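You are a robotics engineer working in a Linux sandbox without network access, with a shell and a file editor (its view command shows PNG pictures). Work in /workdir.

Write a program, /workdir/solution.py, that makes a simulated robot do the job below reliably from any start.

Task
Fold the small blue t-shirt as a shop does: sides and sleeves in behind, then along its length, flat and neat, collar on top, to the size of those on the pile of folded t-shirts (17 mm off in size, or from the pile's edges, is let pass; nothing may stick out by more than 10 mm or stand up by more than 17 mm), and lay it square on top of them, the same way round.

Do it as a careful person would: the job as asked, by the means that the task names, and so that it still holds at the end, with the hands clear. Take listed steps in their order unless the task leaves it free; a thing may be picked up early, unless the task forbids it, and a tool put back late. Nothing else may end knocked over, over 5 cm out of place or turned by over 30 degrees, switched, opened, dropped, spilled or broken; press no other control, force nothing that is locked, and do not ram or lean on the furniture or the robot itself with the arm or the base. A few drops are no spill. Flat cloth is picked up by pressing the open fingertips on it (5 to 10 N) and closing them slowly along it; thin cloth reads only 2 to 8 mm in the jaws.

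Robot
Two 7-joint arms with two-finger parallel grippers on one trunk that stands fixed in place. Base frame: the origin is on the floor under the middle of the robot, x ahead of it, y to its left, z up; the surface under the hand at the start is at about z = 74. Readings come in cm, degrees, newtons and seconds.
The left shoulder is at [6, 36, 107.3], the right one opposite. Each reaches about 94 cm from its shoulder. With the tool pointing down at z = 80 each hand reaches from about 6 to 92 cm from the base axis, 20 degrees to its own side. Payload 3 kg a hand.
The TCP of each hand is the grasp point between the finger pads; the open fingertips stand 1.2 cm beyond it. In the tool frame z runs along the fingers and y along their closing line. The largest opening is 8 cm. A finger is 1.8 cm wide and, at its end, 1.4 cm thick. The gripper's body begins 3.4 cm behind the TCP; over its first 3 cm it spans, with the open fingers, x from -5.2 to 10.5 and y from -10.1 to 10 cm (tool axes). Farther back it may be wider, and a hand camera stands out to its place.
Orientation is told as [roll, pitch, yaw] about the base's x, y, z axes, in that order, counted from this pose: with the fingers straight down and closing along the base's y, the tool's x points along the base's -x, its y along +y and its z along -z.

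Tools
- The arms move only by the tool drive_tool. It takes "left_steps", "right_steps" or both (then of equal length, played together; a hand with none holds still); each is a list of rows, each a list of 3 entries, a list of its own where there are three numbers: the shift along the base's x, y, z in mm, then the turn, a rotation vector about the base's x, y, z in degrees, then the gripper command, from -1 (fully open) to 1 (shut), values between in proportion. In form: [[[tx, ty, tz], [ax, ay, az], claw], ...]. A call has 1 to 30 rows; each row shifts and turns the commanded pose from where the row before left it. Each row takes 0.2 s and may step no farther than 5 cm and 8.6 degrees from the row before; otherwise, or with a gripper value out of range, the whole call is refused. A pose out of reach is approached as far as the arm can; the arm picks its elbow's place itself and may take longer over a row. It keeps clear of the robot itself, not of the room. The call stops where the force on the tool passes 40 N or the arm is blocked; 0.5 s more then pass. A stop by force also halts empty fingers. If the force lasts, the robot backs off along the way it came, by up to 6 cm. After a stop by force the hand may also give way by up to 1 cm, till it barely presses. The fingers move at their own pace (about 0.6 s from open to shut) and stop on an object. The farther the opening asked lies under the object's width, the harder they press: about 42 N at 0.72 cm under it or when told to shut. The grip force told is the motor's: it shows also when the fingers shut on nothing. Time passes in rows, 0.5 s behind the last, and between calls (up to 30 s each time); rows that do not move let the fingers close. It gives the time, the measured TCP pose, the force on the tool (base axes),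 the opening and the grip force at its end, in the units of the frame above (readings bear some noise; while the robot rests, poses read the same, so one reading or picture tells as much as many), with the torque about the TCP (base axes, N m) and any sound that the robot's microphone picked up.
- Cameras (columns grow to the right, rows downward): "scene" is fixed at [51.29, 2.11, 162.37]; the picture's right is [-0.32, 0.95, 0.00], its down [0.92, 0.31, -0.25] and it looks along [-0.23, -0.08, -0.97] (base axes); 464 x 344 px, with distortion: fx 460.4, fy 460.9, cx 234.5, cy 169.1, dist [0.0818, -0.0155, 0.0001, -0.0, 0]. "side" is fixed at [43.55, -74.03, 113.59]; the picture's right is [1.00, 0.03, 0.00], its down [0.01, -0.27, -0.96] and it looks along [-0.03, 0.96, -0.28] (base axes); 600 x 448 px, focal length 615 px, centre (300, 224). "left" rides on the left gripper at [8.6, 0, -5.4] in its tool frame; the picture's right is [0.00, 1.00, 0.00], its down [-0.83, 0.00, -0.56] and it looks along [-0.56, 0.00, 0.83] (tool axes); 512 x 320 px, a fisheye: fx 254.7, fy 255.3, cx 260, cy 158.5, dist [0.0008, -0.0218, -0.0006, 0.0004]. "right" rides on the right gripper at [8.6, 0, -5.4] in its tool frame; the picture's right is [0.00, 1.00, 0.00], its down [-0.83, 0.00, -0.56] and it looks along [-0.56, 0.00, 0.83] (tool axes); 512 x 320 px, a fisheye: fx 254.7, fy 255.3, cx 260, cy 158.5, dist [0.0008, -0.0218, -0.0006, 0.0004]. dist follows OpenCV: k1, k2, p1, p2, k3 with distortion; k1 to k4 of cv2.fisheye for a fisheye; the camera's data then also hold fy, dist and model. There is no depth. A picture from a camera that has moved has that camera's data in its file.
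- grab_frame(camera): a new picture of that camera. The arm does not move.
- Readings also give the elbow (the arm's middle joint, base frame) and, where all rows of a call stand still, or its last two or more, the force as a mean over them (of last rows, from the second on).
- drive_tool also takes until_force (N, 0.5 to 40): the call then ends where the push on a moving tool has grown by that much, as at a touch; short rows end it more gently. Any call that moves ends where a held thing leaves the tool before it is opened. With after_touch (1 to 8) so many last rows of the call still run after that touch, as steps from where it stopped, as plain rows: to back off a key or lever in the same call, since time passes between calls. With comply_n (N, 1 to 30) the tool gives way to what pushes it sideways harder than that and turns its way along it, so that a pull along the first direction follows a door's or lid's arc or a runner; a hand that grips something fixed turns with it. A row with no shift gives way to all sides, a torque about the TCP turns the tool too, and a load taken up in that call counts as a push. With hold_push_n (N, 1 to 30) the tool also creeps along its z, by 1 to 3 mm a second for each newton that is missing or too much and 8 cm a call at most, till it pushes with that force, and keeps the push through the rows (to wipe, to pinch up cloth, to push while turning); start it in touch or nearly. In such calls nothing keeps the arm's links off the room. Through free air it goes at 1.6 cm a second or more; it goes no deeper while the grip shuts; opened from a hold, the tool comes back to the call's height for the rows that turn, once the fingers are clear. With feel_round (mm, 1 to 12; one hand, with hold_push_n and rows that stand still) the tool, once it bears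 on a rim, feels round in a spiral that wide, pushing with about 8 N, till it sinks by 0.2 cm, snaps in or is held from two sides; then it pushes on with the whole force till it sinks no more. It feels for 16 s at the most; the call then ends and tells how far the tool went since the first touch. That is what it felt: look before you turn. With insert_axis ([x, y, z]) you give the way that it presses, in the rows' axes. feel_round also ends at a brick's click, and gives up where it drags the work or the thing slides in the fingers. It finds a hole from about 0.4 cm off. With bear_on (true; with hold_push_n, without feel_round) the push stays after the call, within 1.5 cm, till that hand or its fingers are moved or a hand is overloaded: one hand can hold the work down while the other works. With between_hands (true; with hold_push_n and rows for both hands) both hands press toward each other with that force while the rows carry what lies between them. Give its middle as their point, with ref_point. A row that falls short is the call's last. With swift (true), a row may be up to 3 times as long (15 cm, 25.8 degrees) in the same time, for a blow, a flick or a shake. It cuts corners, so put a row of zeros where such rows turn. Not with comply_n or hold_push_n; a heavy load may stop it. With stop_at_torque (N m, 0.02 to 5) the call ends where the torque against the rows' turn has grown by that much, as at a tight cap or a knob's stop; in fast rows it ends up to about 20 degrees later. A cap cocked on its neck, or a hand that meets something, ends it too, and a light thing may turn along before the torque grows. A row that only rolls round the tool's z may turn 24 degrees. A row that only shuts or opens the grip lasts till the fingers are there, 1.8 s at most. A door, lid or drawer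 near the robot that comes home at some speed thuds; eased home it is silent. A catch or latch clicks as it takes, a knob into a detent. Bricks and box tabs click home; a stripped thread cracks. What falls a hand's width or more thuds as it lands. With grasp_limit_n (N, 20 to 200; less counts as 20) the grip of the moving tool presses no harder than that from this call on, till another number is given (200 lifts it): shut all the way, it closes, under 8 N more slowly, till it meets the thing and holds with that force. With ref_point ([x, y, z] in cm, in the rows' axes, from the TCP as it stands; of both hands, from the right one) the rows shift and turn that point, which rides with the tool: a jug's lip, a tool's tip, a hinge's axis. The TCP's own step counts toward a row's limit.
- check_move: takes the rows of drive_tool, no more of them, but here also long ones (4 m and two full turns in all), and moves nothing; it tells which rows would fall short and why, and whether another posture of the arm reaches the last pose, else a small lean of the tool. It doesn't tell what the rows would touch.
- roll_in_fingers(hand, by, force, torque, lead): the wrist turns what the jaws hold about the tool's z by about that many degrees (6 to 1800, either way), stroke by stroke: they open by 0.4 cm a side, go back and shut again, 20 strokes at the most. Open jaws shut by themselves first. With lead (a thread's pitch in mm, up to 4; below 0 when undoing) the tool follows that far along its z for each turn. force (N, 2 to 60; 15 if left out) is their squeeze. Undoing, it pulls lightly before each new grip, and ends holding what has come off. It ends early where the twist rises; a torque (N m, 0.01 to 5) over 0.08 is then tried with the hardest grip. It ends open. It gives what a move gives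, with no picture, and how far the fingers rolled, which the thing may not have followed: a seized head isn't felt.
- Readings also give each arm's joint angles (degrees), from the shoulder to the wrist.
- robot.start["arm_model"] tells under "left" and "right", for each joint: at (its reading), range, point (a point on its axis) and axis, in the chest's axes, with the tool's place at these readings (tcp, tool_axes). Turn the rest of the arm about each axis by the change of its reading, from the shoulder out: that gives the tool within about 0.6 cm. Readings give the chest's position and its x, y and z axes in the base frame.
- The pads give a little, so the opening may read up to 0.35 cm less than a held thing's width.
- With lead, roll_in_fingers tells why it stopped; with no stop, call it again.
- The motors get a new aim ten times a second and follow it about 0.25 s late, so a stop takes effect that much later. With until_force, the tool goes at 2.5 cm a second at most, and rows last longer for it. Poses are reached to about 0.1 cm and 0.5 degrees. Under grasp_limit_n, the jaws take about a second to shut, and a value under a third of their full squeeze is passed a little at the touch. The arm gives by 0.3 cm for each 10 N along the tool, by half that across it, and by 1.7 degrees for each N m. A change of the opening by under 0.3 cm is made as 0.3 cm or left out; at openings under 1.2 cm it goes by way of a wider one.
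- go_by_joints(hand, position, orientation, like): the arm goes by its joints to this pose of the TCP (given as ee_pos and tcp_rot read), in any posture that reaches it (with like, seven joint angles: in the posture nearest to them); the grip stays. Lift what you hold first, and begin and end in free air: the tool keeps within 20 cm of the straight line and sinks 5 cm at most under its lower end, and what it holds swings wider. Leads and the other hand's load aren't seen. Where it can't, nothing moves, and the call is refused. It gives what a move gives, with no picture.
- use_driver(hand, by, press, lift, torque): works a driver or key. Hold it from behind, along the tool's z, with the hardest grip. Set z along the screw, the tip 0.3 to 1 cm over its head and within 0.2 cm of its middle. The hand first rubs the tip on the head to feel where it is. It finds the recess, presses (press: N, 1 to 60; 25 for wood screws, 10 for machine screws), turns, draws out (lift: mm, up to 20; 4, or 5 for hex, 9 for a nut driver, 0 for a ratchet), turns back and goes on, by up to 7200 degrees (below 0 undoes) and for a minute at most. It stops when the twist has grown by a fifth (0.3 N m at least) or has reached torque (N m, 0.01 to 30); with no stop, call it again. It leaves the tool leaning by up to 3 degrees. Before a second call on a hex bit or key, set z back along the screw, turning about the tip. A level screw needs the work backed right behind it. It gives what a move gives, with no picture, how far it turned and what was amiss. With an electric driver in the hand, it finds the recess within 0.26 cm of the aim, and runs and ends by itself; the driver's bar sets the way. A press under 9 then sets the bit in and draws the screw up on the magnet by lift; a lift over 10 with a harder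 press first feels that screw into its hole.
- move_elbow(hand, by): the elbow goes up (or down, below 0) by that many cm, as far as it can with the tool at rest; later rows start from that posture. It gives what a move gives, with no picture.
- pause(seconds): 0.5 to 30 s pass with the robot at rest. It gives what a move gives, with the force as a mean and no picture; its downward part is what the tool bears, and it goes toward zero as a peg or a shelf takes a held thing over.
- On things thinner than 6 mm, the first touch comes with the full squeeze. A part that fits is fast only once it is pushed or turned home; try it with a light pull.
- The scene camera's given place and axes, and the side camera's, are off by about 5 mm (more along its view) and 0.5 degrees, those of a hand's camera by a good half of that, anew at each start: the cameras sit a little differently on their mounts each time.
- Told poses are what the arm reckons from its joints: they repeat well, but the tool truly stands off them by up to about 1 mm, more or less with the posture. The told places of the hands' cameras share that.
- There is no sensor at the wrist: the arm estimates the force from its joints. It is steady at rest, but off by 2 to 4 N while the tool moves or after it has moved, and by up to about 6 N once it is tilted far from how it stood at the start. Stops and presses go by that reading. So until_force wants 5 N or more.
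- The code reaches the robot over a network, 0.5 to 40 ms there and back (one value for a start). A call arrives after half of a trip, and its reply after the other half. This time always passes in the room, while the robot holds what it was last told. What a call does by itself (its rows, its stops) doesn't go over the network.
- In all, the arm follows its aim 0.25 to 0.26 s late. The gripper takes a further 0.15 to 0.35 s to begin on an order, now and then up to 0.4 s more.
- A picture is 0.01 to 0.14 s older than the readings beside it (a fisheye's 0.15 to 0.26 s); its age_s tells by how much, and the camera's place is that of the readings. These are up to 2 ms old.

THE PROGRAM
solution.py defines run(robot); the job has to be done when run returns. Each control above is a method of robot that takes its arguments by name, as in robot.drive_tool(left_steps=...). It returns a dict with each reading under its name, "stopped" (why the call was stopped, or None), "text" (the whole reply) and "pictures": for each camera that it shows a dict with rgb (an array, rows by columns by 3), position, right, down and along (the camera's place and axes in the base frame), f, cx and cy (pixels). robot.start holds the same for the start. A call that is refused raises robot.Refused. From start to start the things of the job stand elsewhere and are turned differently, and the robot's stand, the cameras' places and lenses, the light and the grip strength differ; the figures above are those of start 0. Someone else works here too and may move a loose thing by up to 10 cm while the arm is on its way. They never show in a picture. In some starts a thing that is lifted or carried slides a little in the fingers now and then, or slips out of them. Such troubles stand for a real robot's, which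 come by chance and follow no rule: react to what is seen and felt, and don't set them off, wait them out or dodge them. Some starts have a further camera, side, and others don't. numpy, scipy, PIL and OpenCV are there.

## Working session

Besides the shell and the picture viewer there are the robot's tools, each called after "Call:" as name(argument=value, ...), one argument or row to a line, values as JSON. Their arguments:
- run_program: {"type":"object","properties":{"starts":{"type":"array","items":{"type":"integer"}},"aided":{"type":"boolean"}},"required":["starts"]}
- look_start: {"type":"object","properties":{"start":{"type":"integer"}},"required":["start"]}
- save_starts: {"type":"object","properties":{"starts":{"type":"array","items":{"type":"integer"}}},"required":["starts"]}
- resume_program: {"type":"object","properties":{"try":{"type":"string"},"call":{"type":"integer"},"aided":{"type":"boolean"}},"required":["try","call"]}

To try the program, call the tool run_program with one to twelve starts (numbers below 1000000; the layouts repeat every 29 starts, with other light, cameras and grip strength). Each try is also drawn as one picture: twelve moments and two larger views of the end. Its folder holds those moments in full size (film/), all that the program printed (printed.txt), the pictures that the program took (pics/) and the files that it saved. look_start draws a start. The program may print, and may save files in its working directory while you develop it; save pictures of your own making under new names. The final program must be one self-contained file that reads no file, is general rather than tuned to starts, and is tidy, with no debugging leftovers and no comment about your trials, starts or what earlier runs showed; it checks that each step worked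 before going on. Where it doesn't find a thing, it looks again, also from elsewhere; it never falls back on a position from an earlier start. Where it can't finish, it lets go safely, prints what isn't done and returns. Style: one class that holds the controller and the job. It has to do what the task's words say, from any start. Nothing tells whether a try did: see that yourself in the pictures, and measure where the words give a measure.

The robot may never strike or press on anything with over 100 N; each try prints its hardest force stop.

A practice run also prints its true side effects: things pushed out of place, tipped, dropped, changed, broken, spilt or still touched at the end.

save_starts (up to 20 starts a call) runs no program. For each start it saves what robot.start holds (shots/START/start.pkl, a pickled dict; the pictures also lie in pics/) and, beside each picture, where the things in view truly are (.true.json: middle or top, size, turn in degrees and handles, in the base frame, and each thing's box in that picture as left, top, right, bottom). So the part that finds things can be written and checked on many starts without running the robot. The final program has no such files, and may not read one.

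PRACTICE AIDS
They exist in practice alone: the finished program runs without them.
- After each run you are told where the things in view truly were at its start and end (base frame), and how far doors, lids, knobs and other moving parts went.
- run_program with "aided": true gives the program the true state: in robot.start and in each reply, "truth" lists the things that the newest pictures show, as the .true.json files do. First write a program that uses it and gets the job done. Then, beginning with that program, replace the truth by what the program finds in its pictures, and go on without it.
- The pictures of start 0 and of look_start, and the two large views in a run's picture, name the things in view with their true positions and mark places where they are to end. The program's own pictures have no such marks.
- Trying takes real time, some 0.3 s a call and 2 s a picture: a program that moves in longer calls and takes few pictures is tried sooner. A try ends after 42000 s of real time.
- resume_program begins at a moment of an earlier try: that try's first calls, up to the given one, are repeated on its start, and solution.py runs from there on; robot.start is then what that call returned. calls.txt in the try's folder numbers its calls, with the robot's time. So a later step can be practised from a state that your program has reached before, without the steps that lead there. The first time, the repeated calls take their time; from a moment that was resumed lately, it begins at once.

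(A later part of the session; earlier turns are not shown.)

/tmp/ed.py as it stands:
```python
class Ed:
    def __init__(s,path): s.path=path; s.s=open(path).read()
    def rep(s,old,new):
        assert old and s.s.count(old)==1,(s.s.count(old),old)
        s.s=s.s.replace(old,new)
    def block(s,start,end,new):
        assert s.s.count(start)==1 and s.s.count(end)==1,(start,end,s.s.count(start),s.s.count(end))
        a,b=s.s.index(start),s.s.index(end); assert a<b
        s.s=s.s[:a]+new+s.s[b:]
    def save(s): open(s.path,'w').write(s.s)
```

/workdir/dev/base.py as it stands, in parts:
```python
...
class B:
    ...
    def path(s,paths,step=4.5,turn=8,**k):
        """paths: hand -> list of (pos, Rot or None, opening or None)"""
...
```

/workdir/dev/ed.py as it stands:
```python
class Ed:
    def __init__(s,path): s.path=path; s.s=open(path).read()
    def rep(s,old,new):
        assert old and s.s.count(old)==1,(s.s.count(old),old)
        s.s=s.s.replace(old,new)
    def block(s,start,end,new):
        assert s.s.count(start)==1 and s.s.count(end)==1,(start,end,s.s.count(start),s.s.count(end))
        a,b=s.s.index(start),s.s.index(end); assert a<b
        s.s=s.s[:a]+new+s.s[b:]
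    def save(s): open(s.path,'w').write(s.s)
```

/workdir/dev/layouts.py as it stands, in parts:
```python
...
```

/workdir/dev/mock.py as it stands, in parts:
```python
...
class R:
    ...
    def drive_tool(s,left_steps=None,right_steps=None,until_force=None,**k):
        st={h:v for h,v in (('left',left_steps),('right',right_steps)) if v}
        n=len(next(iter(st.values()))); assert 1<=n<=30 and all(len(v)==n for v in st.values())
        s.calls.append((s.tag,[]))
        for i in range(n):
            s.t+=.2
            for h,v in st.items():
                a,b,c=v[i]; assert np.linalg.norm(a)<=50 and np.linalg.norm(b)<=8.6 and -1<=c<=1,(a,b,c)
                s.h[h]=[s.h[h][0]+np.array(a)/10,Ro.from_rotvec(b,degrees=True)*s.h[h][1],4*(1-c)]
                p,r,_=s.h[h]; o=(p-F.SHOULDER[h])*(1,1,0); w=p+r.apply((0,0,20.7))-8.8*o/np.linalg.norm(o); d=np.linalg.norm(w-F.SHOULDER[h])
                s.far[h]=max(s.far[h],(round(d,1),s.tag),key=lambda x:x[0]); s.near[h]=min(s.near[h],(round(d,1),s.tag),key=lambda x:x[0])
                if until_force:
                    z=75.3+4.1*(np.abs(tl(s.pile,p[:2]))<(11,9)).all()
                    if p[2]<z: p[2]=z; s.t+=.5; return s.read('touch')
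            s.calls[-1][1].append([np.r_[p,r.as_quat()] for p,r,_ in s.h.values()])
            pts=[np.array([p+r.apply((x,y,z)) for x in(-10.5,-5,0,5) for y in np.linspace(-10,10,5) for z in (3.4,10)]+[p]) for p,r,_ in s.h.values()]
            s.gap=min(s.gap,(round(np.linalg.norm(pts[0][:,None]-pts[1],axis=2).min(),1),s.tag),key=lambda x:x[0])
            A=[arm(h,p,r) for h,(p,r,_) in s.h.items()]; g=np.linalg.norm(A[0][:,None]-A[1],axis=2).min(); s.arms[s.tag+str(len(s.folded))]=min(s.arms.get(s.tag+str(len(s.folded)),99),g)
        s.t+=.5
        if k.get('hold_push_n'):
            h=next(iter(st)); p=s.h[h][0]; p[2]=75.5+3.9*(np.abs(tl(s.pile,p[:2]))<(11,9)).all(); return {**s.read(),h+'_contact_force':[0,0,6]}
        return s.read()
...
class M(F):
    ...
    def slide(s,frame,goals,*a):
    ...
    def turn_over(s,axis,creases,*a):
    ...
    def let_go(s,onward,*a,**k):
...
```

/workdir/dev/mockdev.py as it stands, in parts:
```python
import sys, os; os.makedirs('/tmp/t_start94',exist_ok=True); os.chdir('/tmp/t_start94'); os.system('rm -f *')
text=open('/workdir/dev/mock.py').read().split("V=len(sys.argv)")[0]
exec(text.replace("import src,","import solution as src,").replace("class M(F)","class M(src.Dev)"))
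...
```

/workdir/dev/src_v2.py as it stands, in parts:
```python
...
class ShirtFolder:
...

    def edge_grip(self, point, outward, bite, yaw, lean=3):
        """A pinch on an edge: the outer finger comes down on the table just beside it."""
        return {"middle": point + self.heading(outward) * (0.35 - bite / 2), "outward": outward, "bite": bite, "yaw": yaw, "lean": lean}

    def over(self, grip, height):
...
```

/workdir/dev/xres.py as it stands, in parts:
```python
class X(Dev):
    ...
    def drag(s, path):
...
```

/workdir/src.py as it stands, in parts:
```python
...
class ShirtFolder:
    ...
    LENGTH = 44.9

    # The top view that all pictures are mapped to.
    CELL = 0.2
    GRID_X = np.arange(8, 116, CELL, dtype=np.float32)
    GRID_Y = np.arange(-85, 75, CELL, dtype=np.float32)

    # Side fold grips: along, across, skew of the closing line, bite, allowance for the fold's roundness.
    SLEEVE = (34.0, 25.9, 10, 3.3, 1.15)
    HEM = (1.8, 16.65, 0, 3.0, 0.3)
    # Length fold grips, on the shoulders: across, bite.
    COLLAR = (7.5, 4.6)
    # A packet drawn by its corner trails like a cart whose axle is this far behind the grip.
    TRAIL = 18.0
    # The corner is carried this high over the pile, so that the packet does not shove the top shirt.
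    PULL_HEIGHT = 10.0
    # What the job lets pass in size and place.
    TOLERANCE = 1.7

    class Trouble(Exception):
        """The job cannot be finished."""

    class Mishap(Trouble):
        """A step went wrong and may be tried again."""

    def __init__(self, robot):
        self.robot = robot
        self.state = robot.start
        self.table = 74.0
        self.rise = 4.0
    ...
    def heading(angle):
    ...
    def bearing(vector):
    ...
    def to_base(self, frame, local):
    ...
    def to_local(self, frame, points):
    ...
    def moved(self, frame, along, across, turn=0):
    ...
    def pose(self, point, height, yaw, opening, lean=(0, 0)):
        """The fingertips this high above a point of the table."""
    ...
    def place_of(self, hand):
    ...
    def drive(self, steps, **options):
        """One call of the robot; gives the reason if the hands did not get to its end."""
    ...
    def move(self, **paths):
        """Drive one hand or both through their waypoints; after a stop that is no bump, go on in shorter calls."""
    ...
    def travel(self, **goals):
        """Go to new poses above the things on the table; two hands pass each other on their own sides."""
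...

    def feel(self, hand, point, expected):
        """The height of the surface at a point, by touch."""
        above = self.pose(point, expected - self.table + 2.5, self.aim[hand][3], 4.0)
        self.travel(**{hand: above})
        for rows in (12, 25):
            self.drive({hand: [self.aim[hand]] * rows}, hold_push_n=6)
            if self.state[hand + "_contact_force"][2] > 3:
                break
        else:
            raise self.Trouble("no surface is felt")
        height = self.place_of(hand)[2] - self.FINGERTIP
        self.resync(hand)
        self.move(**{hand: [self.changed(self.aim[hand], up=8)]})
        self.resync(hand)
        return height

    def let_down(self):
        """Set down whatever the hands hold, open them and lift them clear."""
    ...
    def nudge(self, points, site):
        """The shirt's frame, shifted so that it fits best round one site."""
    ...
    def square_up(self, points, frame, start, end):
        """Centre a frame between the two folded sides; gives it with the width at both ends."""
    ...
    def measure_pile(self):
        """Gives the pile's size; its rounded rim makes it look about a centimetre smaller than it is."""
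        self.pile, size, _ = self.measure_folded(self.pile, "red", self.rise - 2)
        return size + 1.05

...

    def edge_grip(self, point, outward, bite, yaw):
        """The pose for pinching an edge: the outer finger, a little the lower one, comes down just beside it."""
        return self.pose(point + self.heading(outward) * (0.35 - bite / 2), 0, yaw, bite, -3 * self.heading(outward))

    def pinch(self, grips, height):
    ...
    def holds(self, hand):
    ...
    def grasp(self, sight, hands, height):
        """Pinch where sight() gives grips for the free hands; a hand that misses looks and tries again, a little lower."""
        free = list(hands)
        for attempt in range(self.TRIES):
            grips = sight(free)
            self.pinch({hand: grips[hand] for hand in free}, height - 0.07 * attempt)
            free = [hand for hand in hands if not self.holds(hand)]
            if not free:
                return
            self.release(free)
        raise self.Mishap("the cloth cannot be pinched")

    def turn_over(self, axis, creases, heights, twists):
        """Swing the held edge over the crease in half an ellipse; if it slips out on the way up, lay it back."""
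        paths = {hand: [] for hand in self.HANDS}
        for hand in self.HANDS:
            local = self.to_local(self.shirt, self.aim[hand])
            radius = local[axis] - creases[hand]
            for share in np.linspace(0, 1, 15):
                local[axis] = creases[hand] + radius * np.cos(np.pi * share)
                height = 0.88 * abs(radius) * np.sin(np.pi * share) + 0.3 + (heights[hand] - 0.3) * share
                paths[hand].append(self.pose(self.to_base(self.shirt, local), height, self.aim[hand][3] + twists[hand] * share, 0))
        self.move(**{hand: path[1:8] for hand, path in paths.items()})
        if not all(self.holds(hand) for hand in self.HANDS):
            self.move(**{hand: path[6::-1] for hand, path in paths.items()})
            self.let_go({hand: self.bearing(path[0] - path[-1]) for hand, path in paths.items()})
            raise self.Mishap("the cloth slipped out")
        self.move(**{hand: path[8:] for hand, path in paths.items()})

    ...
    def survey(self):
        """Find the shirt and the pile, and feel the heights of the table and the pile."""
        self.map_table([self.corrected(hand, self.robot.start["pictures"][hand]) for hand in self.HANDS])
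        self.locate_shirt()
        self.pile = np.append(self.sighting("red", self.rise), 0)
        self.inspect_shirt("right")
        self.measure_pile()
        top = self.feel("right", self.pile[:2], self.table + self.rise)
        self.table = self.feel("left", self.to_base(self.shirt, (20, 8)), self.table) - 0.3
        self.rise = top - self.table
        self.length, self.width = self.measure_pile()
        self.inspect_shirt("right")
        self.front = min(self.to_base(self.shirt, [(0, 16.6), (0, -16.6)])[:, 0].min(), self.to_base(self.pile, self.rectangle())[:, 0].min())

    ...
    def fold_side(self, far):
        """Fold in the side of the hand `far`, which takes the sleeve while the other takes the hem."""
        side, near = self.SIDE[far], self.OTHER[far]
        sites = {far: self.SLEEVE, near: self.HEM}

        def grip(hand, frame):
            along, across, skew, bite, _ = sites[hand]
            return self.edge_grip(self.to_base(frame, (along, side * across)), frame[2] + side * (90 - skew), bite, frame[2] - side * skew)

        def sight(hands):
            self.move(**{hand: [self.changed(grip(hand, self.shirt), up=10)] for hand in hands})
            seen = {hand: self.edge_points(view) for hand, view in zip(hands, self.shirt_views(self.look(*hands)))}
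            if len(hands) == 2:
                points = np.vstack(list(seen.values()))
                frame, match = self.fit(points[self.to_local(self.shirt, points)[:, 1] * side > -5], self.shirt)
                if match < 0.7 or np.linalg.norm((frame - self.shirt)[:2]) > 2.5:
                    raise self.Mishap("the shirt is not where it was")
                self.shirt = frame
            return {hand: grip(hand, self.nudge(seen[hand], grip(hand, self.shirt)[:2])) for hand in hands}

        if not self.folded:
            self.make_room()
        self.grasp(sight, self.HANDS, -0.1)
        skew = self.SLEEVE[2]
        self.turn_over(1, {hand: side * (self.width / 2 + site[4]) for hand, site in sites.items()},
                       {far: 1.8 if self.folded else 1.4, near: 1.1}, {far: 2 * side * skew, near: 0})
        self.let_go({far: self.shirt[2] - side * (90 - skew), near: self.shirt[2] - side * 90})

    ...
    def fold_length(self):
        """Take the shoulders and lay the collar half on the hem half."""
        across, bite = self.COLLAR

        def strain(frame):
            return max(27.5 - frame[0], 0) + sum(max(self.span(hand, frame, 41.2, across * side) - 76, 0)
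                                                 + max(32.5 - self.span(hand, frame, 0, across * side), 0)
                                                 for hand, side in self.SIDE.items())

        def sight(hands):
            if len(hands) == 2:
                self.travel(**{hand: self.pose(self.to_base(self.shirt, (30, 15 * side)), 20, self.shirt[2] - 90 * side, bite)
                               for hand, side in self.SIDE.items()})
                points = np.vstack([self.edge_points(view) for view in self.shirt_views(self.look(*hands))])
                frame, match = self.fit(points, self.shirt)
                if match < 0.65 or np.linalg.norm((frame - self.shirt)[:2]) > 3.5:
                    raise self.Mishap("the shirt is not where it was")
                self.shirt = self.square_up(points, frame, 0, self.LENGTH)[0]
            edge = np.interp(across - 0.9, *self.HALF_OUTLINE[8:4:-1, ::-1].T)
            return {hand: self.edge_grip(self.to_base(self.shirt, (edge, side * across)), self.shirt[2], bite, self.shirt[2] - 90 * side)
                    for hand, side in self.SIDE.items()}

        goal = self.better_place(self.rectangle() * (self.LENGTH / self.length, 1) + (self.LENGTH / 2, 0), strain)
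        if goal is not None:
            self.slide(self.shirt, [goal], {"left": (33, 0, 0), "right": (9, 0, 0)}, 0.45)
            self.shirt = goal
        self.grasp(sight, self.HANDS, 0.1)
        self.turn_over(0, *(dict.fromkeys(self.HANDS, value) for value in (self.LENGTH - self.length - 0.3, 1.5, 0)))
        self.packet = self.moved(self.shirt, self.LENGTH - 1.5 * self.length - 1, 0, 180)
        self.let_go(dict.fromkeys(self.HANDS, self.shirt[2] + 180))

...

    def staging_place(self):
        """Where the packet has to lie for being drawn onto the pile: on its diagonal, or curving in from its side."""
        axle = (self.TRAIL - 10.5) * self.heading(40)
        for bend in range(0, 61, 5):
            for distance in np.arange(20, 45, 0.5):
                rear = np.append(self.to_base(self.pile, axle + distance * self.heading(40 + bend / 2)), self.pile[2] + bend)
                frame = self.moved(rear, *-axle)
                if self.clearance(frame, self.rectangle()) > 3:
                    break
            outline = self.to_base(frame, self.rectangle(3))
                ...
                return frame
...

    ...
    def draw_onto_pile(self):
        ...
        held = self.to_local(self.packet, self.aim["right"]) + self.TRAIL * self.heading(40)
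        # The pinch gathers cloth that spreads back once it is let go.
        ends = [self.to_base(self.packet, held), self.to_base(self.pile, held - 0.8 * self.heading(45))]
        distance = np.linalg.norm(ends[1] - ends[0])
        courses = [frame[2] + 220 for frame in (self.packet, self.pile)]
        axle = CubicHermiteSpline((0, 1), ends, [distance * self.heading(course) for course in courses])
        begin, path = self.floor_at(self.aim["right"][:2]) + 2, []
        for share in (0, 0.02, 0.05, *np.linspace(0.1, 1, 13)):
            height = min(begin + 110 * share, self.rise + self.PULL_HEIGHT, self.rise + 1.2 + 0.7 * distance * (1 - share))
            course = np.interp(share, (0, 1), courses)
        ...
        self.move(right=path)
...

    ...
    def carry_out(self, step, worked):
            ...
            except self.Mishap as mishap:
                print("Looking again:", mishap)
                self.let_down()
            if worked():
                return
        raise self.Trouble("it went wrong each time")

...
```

```bash
cd /workdir && python - <<'E'
import sys; sys.path.insert(0,'dev')
from ed import Ed
e=Ed('src.py')
e.rep("""    SLEEVE = (34.0, 25.9, 10, 3.3, 1.15)
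    HEM = (1.8, 16.65, 0, 3.0, 0.3)
    # Length fold grips, on the shoulders: across, bite.
    COLLAR = (7.5, 4.6)
""","""    # The hem end is folded a little narrower, so that the collar half covers it.
    SLEEVE = (34.0, 25.9, 10, 3.3, 1.5)
    HEM = (1.8, 16.65, 0, 3.0, -0.15)
    # Length fold grips, on the shoulders: across, bite, allowance, height at which they let go.
    COLLAR = (7.5, 4.6, 0.9, 2.2)
""")
e.rep("""    PULL_HEIGHT = 10.0
""","""    PULL_HEIGHT = 10.0
    PULL_SLOPE = 1.2
    LEAST_BEND = 0
    # The pile's rim holds the lower half back: the packet turns left by this angle and its halves shift by this much.
    PULL_TURN = 2.0
    PULL_SHEAR = 0.9
""")
e.block("    def feel(self, hand, point, expected):","        height = self.place_of(hand)[2] - self.FINGERTIP",'''    def feel(self, hand, point, expected):
        """The height of the surface at a point: where a hand that presses down sinks no further."""
        self.travel(**{hand: self.pose(point, expected - self.table + 2, self.aim[hand][3], 4.0)})
        for _ in range(2 * self.TRIES):
            before = self.place_of(hand)[2]
            self.drive({hand: [self.aim[hand]] * 7}, hold_push_n=9)
            if before - self.place_of(hand)[2] < 0.08 and self.state[hand + "_contact_force"][2] > 5.5:
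                break
        else:
            raise self.Trouble("no surface is felt")
''')
e.rep("        return size + 1.05","        return size + 1.2")
e.rep('''    def edge_grip(self, point, outward, bite, yaw):
        """The pose for pinching an edge: the outer finger, a little the lower one, comes down just beside it."""
        return self.pose(point + self.heading(outward) * (0.35 - bite / 2), 0, yaw, bite, -3 * self.heading(outward))
''','''    def edge_grip(self, point, outward, bite, yaw, lean=3):
        """The pose for pinching an edge: the outer finger, a little the lower one, comes down just beside it."""
        return self.pose(point + self.heading(outward) * (0.35 - bite / 2), 0, yaw, bite, -lean * self.heading(outward))
''')
e.rep("""            free = [hand for hand in hands if not self.holds(hand)]
""","""            free = [hand for hand in hands if not self.holds(hand) or self.state[hand + "_grasp_force"] < 2.5]
""")
e.rep("""        self.move(**{hand: path[1:8] for hand, path in paths.items()})
        if not all(self.holds(hand) for hand in self.HANDS):
            self.move(**{hand: path[6::-1] for hand, path in paths.items()})
            self.let_go({hand: self.bearing(path[0] - path[-1]) for hand, path in paths.items()})
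            raise self.Mishap("the cloth slipped out")
""","""        for first, last in ((1, 2), (3, 7)):
            self.move(**{hand: path[first:last + 1] for hand, path in paths.items()})
            if not all(self.holds(hand) for hand in self.HANDS):
                self.move(**{hand: path[last::-1] for hand, path in paths.items()})
                self.let_go({hand: self.bearing(path[0] - path[-1]) for hand, path in paths.items()})
                raise self.Mishap("the cloth slipped out")
""")
e.rep("""        top = self.feel("right", self.pile[:2], self.table + self.rise)
        self.table = self.feel("left", self.to_base(self.shirt, (20, 8)), self.table) - 0.3
""","""        top = self.feel("right", self.pile[:2], self.table + self.rise) + 0.5
        self.table = self.feel("left", self.to_base(self.shirt, (20, 8)), self.table) - 0.27
""")
e.rep("{far: 1.8 if self.folded else 1.4, near: 1.1}","{far: 1.4 + 0.4 * len(self.folded), near: 1.1 + 0.3 * len(self.folded)}")
e.rep("        across, bite = self.COLLAR\n","        across, bite, allowance, height = self.COLLAR\n")
e.rep("""                self.shirt = self.square_up(points, frame, 0, self.LENGTH)[0]
""","""                self.shirt = self.square_up(points, frame, 0, self.LENGTH)[0]
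                at_collar = self.nudge(points, self.to_base(self.shirt, (self.LENGTH, 0)))
                self.shirt = self.moved(self.shirt, self.to_local(self.shirt, at_collar)[0], 0)
""")
e.rep("self.shirt[2], bite, self.shirt[2] - 90 * side)\n                    for hand","self.shirt[2], bite, self.shirt[2] - 90 * side, 4)\n                    for hand")
e.rep("""            self.slide(self.shirt, [goal], {"left": (33, 0, 0), "right": (9, 0, 0)}, 0.45)
            self.shirt = goal
        self.grasp(sight, self.HANDS, 0.1)
        self.turn_over(0, *(dict.fromkeys(self.HANDS, value) for value in (self.LENGTH - self.length - 0.3, 1.5, 0)))
""","""            # The arm that comes more from the side takes the far end, so that it does not pass over the other hand.
            far = max(self.HANDS, key=lambda hand: abs(self.to_local((self.shirt + goal) / 2, self.SHOULDER[hand])[1]))
            self.slide(self.shirt, [goal], {hand: (33 if hand == far else 9, 2 * side, 0) for hand, side in self.SIDE.items()}, 0.45)
            self.shirt = goal
        self.grasp(sight, self.HANDS, 0.05)
        self.shirt = self.moved(self.shirt, 0, -self.PULL_SHEAR, np.degrees(self.PULL_SHEAR / 40))
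        self.turn_over(0, *(dict.fromkeys(self.HANDS, value) for value in (self.LENGTH - self.length - allowance, height, 0)))
""")
e.rep('''    def staging_place(self):
''','''    def berth(self):
        """The frame that the packet is steered to; the pinch gathers cloth that spreads back once it is let go."""
        corner = np.array([self.length, self.width]) / 2 - 2.5
        return self.moved(self.moved(self.pile, *(-corner - 0.2), -self.PULL_TURN), *corner)

    def staging_place(self):
''')
e.rep("""        axle = (self.TRAIL - 10.5) * self.heading(40)
        for bend in range(0, 61, 5):""","""        axle, berth = (self.TRAIL - 10.5) * self.heading(40), self.berth()
        for bend in range(self.LEAST_BEND, 66, 5):""")
e.rep("np.append(self.to_base(self.pile, axle + distance * self.heading(40 + bend / 2)), self.pile[2] + bend)","self.moved(berth, *(axle + distance * self.heading(40 + bend / 2)), bend)")
e.rep("""        # The pinch gathers cloth that spreads back once it is let go.
        ends = [self.to_base(self.packet, held), self.to_base(self.pile, held - 0.8 * self.heading(45))]
        distance = np.linalg.norm(ends[1] - ends[0])
        courses = [frame[2] + 220 for frame in (self.packet, self.pile)]
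""","""        frames = (self.packet, self.berth())
        ends, courses = [self.to_base(frame, held) for frame in frames], [frame[2] + 220 for frame in frames]
        distance = np.linalg.norm(ends[1] - ends[0])
""")
e.rep("for share in (0, 0.02, 0.05, *np.linspace(0.1, 1, 13)):","for share in (0, 0.02, 0.05, *np.linspace(0.1, 0.8, 10), 0.85, 0.9, 0.95, 1):")
e.rep("self.rise + 1.2 + 0.7 * distance * (1 - share))","self.rise + 1.3 + self.PULL_SLOPE * distance * (1 - share))")
e.rep("""                print("Looking again:", mishap)
                self.let_down()
""","""                print("Looking again:", mishap)
                with suppress(self.Mishap):
                    self.let_down()
""")
e.save()
e=Ed('dev/mock.py'); e.rep("'_contact_force':[0,0,6]","'_contact_force':[0,0,9]"); e.rep("p[2]=75.5+3.9*","p[2]=75.45+3.5*"); e.save()
E
(for i in 0 1; do python dev/mock.py $(seq $i 2 28) > /tmp/mock$i.txt 2>&1 & done; wait); rm -f /tmp/mock[23].txt; cat /tmp/mock?.txt | grep -v 'better\|ARMS\|stage' | sort | uniq -c | sort -rn | head; cat /tmp/mock?.txt | awk '/stage/{s=$NF} /better/{b=b" B"$2} /ARMS/{print $0, "bend",s, b; b=""}' | sed 's/[a-z0-9]*:1[45]\.[0-9] //g' | sort -n
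```

```text
      9 The shirt lies on the pile, folded to 22.6 by 18.9 cm; the pile measures 22.9 by 18.9 cm.
      5 The shirt lies on the pile, folded to 22.7 by 18.9 cm; the pile measures 23.0 by 18.9 cm.
      4 The shirt lies on the pile, folded to 22.6 by 18.9 cm; the pile measures 23.0 by 18.9 cm.
      4 The shirt lies on the pile, folded to 22.6 by 18.9 cm; the pile measures 22.9 by 19.0 cm.
      3 The shirt lies on the pile, folded to 22.7 by 18.9 cm; the pile measures 22.9 by 19.0 cm.
      2 The shirt lies on the pile, folded to 22.7 by 18.9 cm; the pile measures 22.9 by 18.9 cm.
      1 The shirt lies on the pile, folded to 22.7 by 18.9 cm; the pile measures 22.8 by 19.0 cm.
      1 The shirt lies on the pile, folded to 22.6 by 18.9 cm; the pile measures 22.8 by 19.0 cm.
0 t=116 cpu 4 far 65.3pinch 60.0letgo2 near 24.0after 24.0carry gap 5.0 pinch ARMS bend -2 
1 t=131 cpu 5 far 66.4pinch 69.0letgo2 near 24.0after 19.2letgo1 gap 4.7 letgo2 ARMS bend -2  B0 B2
2 t=118 cpu 4 far 68.9pinch 63.6slide near 27.5after 24.0letgo2 gap 4.7 letgo2 ARMS bend 58  B2
3 t=121 cpu 4 far 67.4pinch 69.1letgo2 near 24.0after 20.0letgo1 gap 4.7 letgo2 ARMS bend -2  B2
4 t=114 cpu 4 far 65.8pinch 68.7slide near 24.3after 26.6letgo1 gap 5.0 pinch ARMS bend -2 
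5 t=122 cpu 5 far 64.9pinch 69.5pinch near 24.0after 29.3letgo1 gap 5.0 turn0 ARMS bend -2  B0
6 t=125 cpu 4 far 67.9pinch 69.0letgo2 near 24.0after 35.0letgo1 gap 4.9 letgo2 ARMS bend -2  B0 B2
7 t=127 cpu 4 far 66.9pinch 69.5pinch near 24.0after 30.6letgo1 gap 5.0 turn0 ARMS bend 28  B0
8 t=121 cpu 5 far 69.8pinch 69.2pinch near 25.7after 28.6after gap 5.0 pinch ARMS bend -2  B0
9 t=121 cpu 4 far 63.0pinch 64.4pinch near 27.9after 24.0letgo2 gap 4.8 letgo2 ARMS bend -2  B2
10 t=123 cpu 5 far 62.7pinch 69.1pinch near 24.0letgo2 23.8letgo1 gap 4.8 letgo2 ARMS bend -2  B2
11 t=121 cpu 5 far 67.9pinch 68.3letgo2 near 24.0letgo2 24.0letgo1 gap 4.9 letgo2 ARMS bend 18  B2
12 t=120 cpu 5 far 55.5pinch 69.5pinch near 24.0after 28.3letgo1 gap 5.0 pinch ARMS bend -2  B2
13 t=126 cpu 6 far 67.3pinch 69.0letgo2 near 24.0after 20.8letgo1 gap 4.7 letgo2 ARMS bend -2  B0 B2
14 t=113 cpu 5 far 69.2pinch 65.5pinch near 27.7after 24.0letgo1 gap 5.0 pinch ARMS bend -2 
15 t=112 cpu 4 far 66.7pinch 69.6pinch near 26.2after 29.0after gap 5.0 pinch ARMS letgo21:13.9 bend -2 
16 t=115 cpu 5 far 66.7pinch 63.3slide near 26.8after 24.0letgo2 gap 4.4 letgo2 ARMS letgo22:13.5 bend -2 
17 t=121 cpu 4 far 64.0pinch 62.4pinch near 27.1after 24.0letgo2 gap 4.7 letgo2 ARMS bend 43  B2
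18 t=121 cpu 4 far 68.0pinch 69.2pinch near 24.9after 31.4letgo2 gap 5.0 pinch ARMS bend 8  B2
19 t=113 cpu 5 far 69.6pinch 71.6pinch near 24.0after 32.7after gap 5.0 turn0 ARMS letgo21:13.3 letgo22:13.8 bend -2 
20 t=121 cpu 4 far 63.5pinch 64.6pinch near 24.7after 22.8letgo1 gap 5.0 pinch ARMS bend -2  B2
21 t=113 cpu 5 far 68.4pinch 67.0letgo2 near 24.0letgo2 31.8after gap 5.0 pinch ARMS letgo22:13.5 bend -2 
22 t=112 cpu 4 far 67.7pinch 68.1pinch near 24.3after 29.0letgo1 gap 5.0 pinch ARMS bend -2 
23 t=119 cpu 4 far 64.0pinch 62.7slide near 27.2after 24.0letgo2 gap 4.6 letgo2 ARMS bend -2  B2
24 t=121 cpu 4 far 60.1pinch 66.4pinch near 24.0after 28.9letgo2 gap 4.4 slide ARMS bend -2  B2
25 t=114 cpu 4 far 69.8pinch 64.3slide near 24.0after 29.3after gap 4.9 after ARMS after1:13.7 letgo22:12.6 after2:13.5 bend -2 
26 t=114 cpu 4 far 69.3pinch 69.3pinch near 25.2after 29.3after gap 5.0 pinch ARMS bend -2 
27 t=125 cpu 6 far 69.1pinch 70.4pinch near 24.1after 31.5after gap 5.0 turn0 ARMS bend -2  B0
28 t=120 cpu 5 far 62.2pinch 64.9pinch near 26.8after 24.0letgo2 gap 5.0 pinch ARMS bend -2  B2
```

```bash
cd /workdir && cat > dev/var.py <<'E'
B=dict(LEAST_BEND=20)
VARIANTS={129:B,122:B,106:B,112:B}
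E
cat src.py dev/tail.py dev/var.py > solution.py && cat dev/mockdev.py | head -20 && python dev/mockdev.py 2>&1 | tail -3
```

```text
import sys, os; os.makedirs('/tmp/t_start94',exist_ok=True); os.chdir('/tmp/t_start94'); os.system('rm -f *')
text=open('/workdir/dev/mock.py').read().split("V=len(sys.argv)")[0]
exec(text.replace("import src,","import solution as src,").replace("class M(F)","class M(src.Dev)"))
r=R(7); M(r).run()
print(''.join(l for l in open('log.txt') if not l.startswith('  ')))
measure_folded blue [ 59.4 -35.4 -31. ] [22.7 18.9]
lies_on_pile True
```

Call:
run_program(
  starts=[88,123,129,140,122,127,119,133,87,106,114,112],
  aided=true,
)

```text
start 88: the program ran to its end; ended at 169 s after 96 calls; force stops 0; side effects: none; picture: runs/018_start88/film.png
truly, at the start (base frame, cm): small blue t-shirt middle [53.0, 14.8, 74.2], its own corners (two of the hem, then the upper outer ends) [[29.2, -0.9, 74.2], [30.6, 32.4, 74.2], [65.6, 39.5, 74.3], [63.4, -11.0, 74.3]], the middle of its top edge [73.3, 13.9, 74.2], 100% lying open; folded red t-shirt middle [42.2, -36.5, 77.1], turned -119.0 degrees; folded yellow t-shirt middle [42.0, -35.7, 75.0], turned -121.0 degrees
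truly, at the end (base frame, cm): small blue t-shirt middle [41.2, -36.0, 79.3], its own corners (two of the hem, then the upper outer ends) [[49.4, -36.1, 78.9], [45.1, -42.9, 79.1], [45.3, -42.2, 79.1], [50.0, -31.8, 79.1]], the middle of its top edge [51.4, -41.8, 78.3], 31% lying open; folded red t-shirt middle [42.2, -36.5, 77.1], turned -119.0 degrees; folded yellow t-shirt middle [42.0, -35.7, 75.0], turned -121.0 degrees
The shirt lies on the pile, folded to 23.3 by 19.6 cm; the pile measures 23.3 by 19.3 cm.

start 123: the program ran to its end; ended at 165 s after 92 calls; force stops 0; side effects: none; picture: runs/018_start123/film.png
truly, at the start (base frame, cm): small blue t-shirt middle [60.2, 17.3, 74.2], its own corners (two of the hem, then the upper outer ends) [[40.9, -3.7, 74.2], [34.1, 28.9, 74.2], [66.3, 44.4, 74.3], [76.6, -5.1, 74.3]], the middle of its top edge [80.1, 21.4, 74.2], 100% lying open; folded red t-shirt middle [59.4, -35.4, 77.1], turned -121.0 degrees; folded yellow t-shirt middle [59.2, -34.6, 75.0], turned -124.0 degrees
truly, at the end (base frame, cm): small blue t-shirt middle [59.3, -36.9, 79.3], its own corners (two of the hem, then the upper outer ends) [[67.0, -38.7, 79.4], [63.7, -42.5, 78.8], [65.7, -38.3, 78.6], [61.3, -43.1, 79.8]], the middle of its top edge [67.8, -44.2, 76.7], 30% lying open; folded red t-shirt middle [58.9, -35.4, 77.1], turned -123.0 degrees; folded yellow t-shirt middle [59.2, -34.6, 75.0], turned -124.0 degrees
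Not done: laying it square on the pile (the folded shirt lies 1.7 cm off the pile).

start 129: the program ran to its end; ended at 163 s after 97 calls; force stops 0; side effects: none; picture: runs/018_start129/film.png
truly, at the start (base frame, cm): small blue t-shirt middle [50.2, 17.1, 74.2], its own corners (two of the hem, then the upper outer ends) [[25.0, 3.8, 74.2], [29.6, 36.8, 74.2], [65.0, 40.5, 74.3], [58.1, -9.5, 74.3]], the middle of its top edge [70.3, 14.3, 74.2], 100% lying open; folded red t-shirt middle [38.6, -29.9, 77.1], turned -79.0 degrees; folded yellow t-shirt middle [38.5, -29.0, 75.0], turned -82.0 degrees; box of laundry bluing middle [88.5, -41.0, 80.0], turned -85.0 degrees
truly, at the end (base frame, cm): small blue t-shirt middle [37.9, -30.4, 79.4], its own corners (two of the hem, then the upper outer ends) [[44.6, -26.8, 79.6], [45.0, -31.6, 79.4], [42.3, -36.9, 79.1], [41.4, -22.7, 79.1]], the middle of its top edge [49.6, -29.8, 78.3], 30% lying open; folded red t-shirt middle [38.6, -29.9, 77.1], turned -79.0 degrees; folded yellow t-shirt middle [38.5, -29.0, 75.0], turned -82.0 degrees
The shirt lies on the pile, folded to 22.5 by 19.8 cm; the pile measures 23.2 by 19.2 cm.

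start 140: the program ran to its end; ended at 143 s after 88 calls; force stops 0; side effects: none; picture: runs/018_start140/film.png
truly, at the start (base frame, cm): small blue t-shirt middle [43.3, 6.7, 74.2], its own corners (two of the hem, then the upper outer ends) [[20.2, -10.0, 74.2], [20.1, 23.3, 74.2], [54.7, 32.0, 74.3], [54.9, -18.5, 74.3]], the middle of its top edge [63.6, 6.7, 74.2], 100% lying open; folded red t-shirt middle [51.4, -38.6, 77.1], turned -56.0 degrees; folded yellow t-shirt middle [51.0, -38.7, 75.0], turned -59.0 degrees
truly, at the end (base frame, cm): small blue t-shirt middle [50.2, -38.7, 79.4], its own corners (two of the hem, then the upper outer ends) [[53.7, -31.9, 79.1], [57.0, -36.3, 78.9], [57.2, -39.8, 79.0], [52.4, -39.7, 80.4]], the middle of its top edge [59.8, -31.2, 78.3], 31% lying open; folded red t-shirt middle [51.4, -38.6, 77.1], turned -56.0 degrees; folded yellow t-shirt middle [51.0, -38.7, 75.0], turned -59.0 degrees
The shirt lies on the pile, folded to 23.6 by 19.8 cm; the pile measures 23.2 by 19.2 cm.

start 122: the program ran to its end; ended at 159 s after 92 calls; force stops 0; side effects: none; picture: runs/018_start122/film.png
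truly, at the start (base frame, cm): small blue t-shirt middle [52.9, 6.8, 74.2], its own corners (two of the hem, then the upper outer ends) [[26.4, -3.6, 74.2], [34.5, 28.7, 74.2], [70.2, 28.5, 74.3], [57.8, -20.5, 74.3]], the middle of its top edge [72.6, 1.8, 74.2], 100% lying open; folded red t-shirt middle [53.9, -33.4, 77.1], turned -62.0 degrees; folded yellow t-shirt middle [53.6, -33.5, 75.0], turned -65.0 degrees
truly, at the end (base frame, cm): small blue t-shirt middle [53.4, -33.4, 79.4], its own corners (two of the hem, then the upper outer ends) [[59.1, -28.2, 79.8], [60.8, -32.7, 79.0], [59.7, -32.4, 79.1], [52.0, -25.1, 79.8]], the middle of its top edge [64.1, -28.2, 78.3], 29% lying open; folded red t-shirt middle [53.9, -33.4, 77.1], turned -62.0 degrees; folded yellow t-shirt middle [53.6, -33.5, 75.0], turned -65.0 degrees
The shirt lies on the pile, folded to 22.6 by 19.4 cm; the pile measures 22.9 by 19.0 cm.

start 127: the program ran to its end; ended at 154 s after 91 calls; force stops 0; side effects: none; picture: runs/018_start127/film.png
truly, at the start (base frame, cm): small blue t-shirt middle [52.1, 11.2, 74.2], its own corners (two of the hem, then the upper outer ends) [[25.2, 1.6, 74.2], [34.4, 33.6, 74.2], [70.1, 32.3, 74.3], [56.2, -16.2, 74.3]], the middle of its top edge [71.6, 5.6, 74.2], 100% lying open; folded red t-shirt middle [49.8, -40.1, 77.1], turned -111.0 degrees; folded yellow t-shirt middle [49.6, -39.4, 75.0], turned -114.0 degrees; box of laundry bluing middle [88.5, -46.0, 80.0], turned -85.0 degrees
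truly, at the end (base frame, cm): small blue t-shirt middle [48.7, -39.5, 79.4], its own corners (two of the hem, then the upper outer ends) [[56.2, -40.0, 79.4], [53.5, -44.5, 79.3], [54.0, -43.2, 78.6], [50.7, -45.2, 80.2]], the middle of its top edge [60.5, -43.1, 78.3], 30% lying open; folded red t-shirt middle [49.8, -40.1, 77.1], turned -111.0 degrees; folded yellow t-shirt middle [49.6, -39.4, 75.0], turned -114.0 degrees
The shirt lies on the pile, folded to 23.2 by 19.0 cm; the pile measures 22.9 by 18.9 cm.

start 119: the program ran to its end; ended at 154 s after 92 calls; force stops 0; side effects: none; picture: runs/018_start119/film.png
truly, at the start (base frame, cm): small blue t-shirt middle [53.3, 12.4, 74.2], its own corners (two of the hem, then the upper outer ends) [[28.2, -1.1, 74.2], [32.5, 31.9, 74.2], [68.0, 35.9, 74.3], [61.2, -14.1, 74.2]], the middle of its top edge [73.4, 9.7, 74.2], 100% lying open; folded red t-shirt middle [42.9, -31.1, 77.1], turned -114.0 degrees; folded yellow t-shirt middle [42.7, -30.2, 75.0], turned -117.0 degrees
truly, at the end (base frame, cm): small blue t-shirt middle [41.4, -29.6, 79.5], its own corners (two of the hem, then the upper outer ends) [[50.4, -30.8, 79.5], [48.0, -33.3, 79.8], [41.9, -37.8, 79.3], [42.5, -27.9, 78.8]], the middle of its top edge [51.4, -34.0, 78.3], 27% lying open; folded red t-shirt middle [42.9, -31.1, 77.1], turned -114.0 degrees; folded yellow t-shirt middle [42.7, -30.2, 75.0], turned -117.0 degrees
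The shirt lies on the pile, folded to 21.4 by 19.0 cm; the pile measures 22.5 by 18.7 cm.

start 133: the program ran to its end; ended at 151 s after 89 calls; force stops 0; side effects: none; picture: runs/018_start133/film.png
truly, at the start (base frame, cm): small blue t-shirt middle [49.4, -4.8, 74.2], its own corners (two of the hem, then the upper outer ends) [[26.8, -22.2, 74.2], [25.7, 11.1, 74.2], [60.1, 20.8, 74.3], [61.7, -29.6, 74.3]], the middle of its top edge [69.7, -4.1, 74.2], 100% lying open; folded red t-shirt middle [45.8, -50.6, 77.1], turned -113.0 degrees; folded yellow t-shirt middle [45.6, -49.7, 75.0], turned -116.0 degrees; box of laundry bluing middle [93.5, -56.0, 80.0], turned -85.0 degrees
truly, at the end (base frame, cm): small blue t-shirt middle [45.6, -50.2, 79.4], its own corners (two of the hem, then the upper outer ends) [[53.5, -51.3, 79.6], [50.8, -55.9, 79.1], [47.3, -58.0, 79.2], [51.1, -47.4, 79.1]], the middle of its top edge [56.4, -54.9, 78.3], 30% lying open; folded red t-shirt middle [45.8, -50.6, 77.1], turned -113.0 degrees; folded yellow t-shirt middle [45.6, -49.7, 75.0], turned -116.0 degrees
The shirt lies on the pile, folded to 22.8 by 19.7 cm; the pile measures 23.2 by 19.2 cm.

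start 87: the program ran to its end; ended at 152 s after 95 calls; force stops 0; side effects: none; picture: runs/018_start87/film.png
truly, at the start (base frame, cm): small blue t-shirt middle [50.2, -0.9, 74.2], its own corners (two of the hem, then the upper outer ends) [[24.6, -13.5, 74.2], [30.1, 19.4, 74.2], [65.7, 22.1, 74.3], [57.2, -27.6, 74.3]], the middle of its top edge [70.2, -4.3, 74.2], 100% lying open; folded red t-shirt middle [37.5, -51.8, 77.1], turned -95.0 degrees; folded yellow t-shirt middle [37.4, -51.9, 75.0], turned -98.0 degrees
truly, at the end (base frame, cm): small blue t-shirt middle [37.2, -51.3, 79.3], its own corners (two of the hem, then the upper outer ends) [[44.3, -50.1, 79.7], [44.2, -56.4, 79.1], [42.7, -56.2, 79.1], [41.6, -44.9, 79.1]], the middle of its top edge [49.0, -52.5, 78.2], 30% lying open; folded red t-shirt middle [37.5, -51.8, 77.1], turned -95.0 degrees; folded yellow t-shirt middle [37.4, -51.9, 75.0], turned -98.0 degrees
The shirt lies on the pile, folded to 22.8 by 19.5 cm; the pile measures 23.1 by 19.2 cm.

start 106: the program ran to its end; ended at 132 s after 86 calls; force stops 0; side effects: none; picture: runs/018_start106/film.png
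truly, at the start (base frame, cm): small blue t-shirt middle [60.4, 5.4, 74.2], its own corners (two of the hem, then the upper outer ends) [[37.0, -10.9, 74.2], [37.6, 22.4, 74.2], [72.3, 30.4, 74.3], [71.4, -20.1, 74.3]], the middle of its top edge [80.7, 5.0, 74.2], 100% lying open; folded red t-shirt middle [61.9, -37.5, 77.1], turned -84.0 degrees; folded yellow t-shirt middle [62.0, -36.9, 75.0], turned -87.0 degrees
truly, at the end (base frame, cm): small blue t-shirt middle [60.9, -37.7, 79.3], its own corners (two of the hem, then the upper outer ends) [[67.9, -34.9, 79.1], [67.6, -40.6, 79.0], [66.3, -44.0, 79.3], [65.3, -41.3, 80.4]], the middle of its top edge [72.6, -34.4, 78.3], 30% lying open; folded red t-shirt middle [62.0, -37.5, 77.1], turned -84.0 degrees; folded yellow t-shirt middle [62.0, -36.9, 75.0], turned -87.0 degrees
The shirt lies on the pile, folded to 23.3 by 19.6 cm; the pile measures 23.1 by 19.1 cm.

start 114: the program ran to its end; ended at 160 s after 91 calls; force stops 0; side effects: none; picture: runs/018_start114/film.png
truly, at the start (base frame, cm): small blue t-shirt middle [59.1, 15.5, 74.2], its own corners (two of the hem, then the upper outer ends) [[36.9, -2.4, 74.2], [35.1, 30.9, 74.2], [69.2, 41.3, 74.3], [71.9, -9.1, 74.3]], the middle of its top edge [79.4, 16.6, 74.2], 100% lying open; folded red t-shirt middle [61.4, -34.7, 77.1], turned -88.0 degrees; folded yellow t-shirt middle [61.3, -34.2, 75.0], turned -90.0 degrees
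truly, at the end (base frame, cm): small blue t-shirt middle [60.5, -33.5, 79.3], its own corners (two of the hem, then the upper outer ends) [[66.8, -30.6, 79.5], [67.7, -34.4, 79.0], [64.9, -30.8, 78.8], [64.9, -35.4, 79.8]], the middle of its top edge [72.3, -31.7, 78.3], 30% lying open; folded red t-shirt middle [61.4, -34.7, 77.1], turned -88.0 degrees; folded yellow t-shirt middle [61.3, -34.2, 75.0], turned -90.0 degrees
The shirt lies on the pile, folded to 22.9 by 20.1 cm; the pile measures 23.1 by 19.1 cm.

start 112: the program ran to its end; ended at 109 s after 71 calls; force stops 0; side effects: none; picture: runs/018_start112/film.png
truly, at the start (base frame, cm): small blue t-shirt middle [53.3, -0.4, 74.2], its own corners (two of the hem, then the upper outer ends) [[25.7, -7.6, 74.2], [37.7, 23.4, 74.2], [73.1, 19.0, 74.3], [54.9, -28.1, 74.3]], the middle of its top edge [72.2, -7.7, 74.2], 100% lying open; folded red t-shirt middle [51.5, -50.7, 77.1], turned -84.0 degrees; folded yellow t-shirt middle [51.6, -50.0, 75.0], turned -87.0 degrees
truly, at the end (base frame, cm): small blue t-shirt middle [39.3, 4.4, 75.4], its own corners (two of the hem, then the upper outer ends) [[31.8, 5.0, 75.4], [34.1, 9.6, 75.1], [37.3, 2.7, 75.5], [36.4, 9.4, 76.0]], the middle of its top edge [28.8, 5.9, 74.2], 29% lying open
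Not done: folding the shirt along its length, laying it square on the pile (stopped in row 4 (left hand): the arm was blocked (forearm on something outside); the commanded pose is now the measured one).
```

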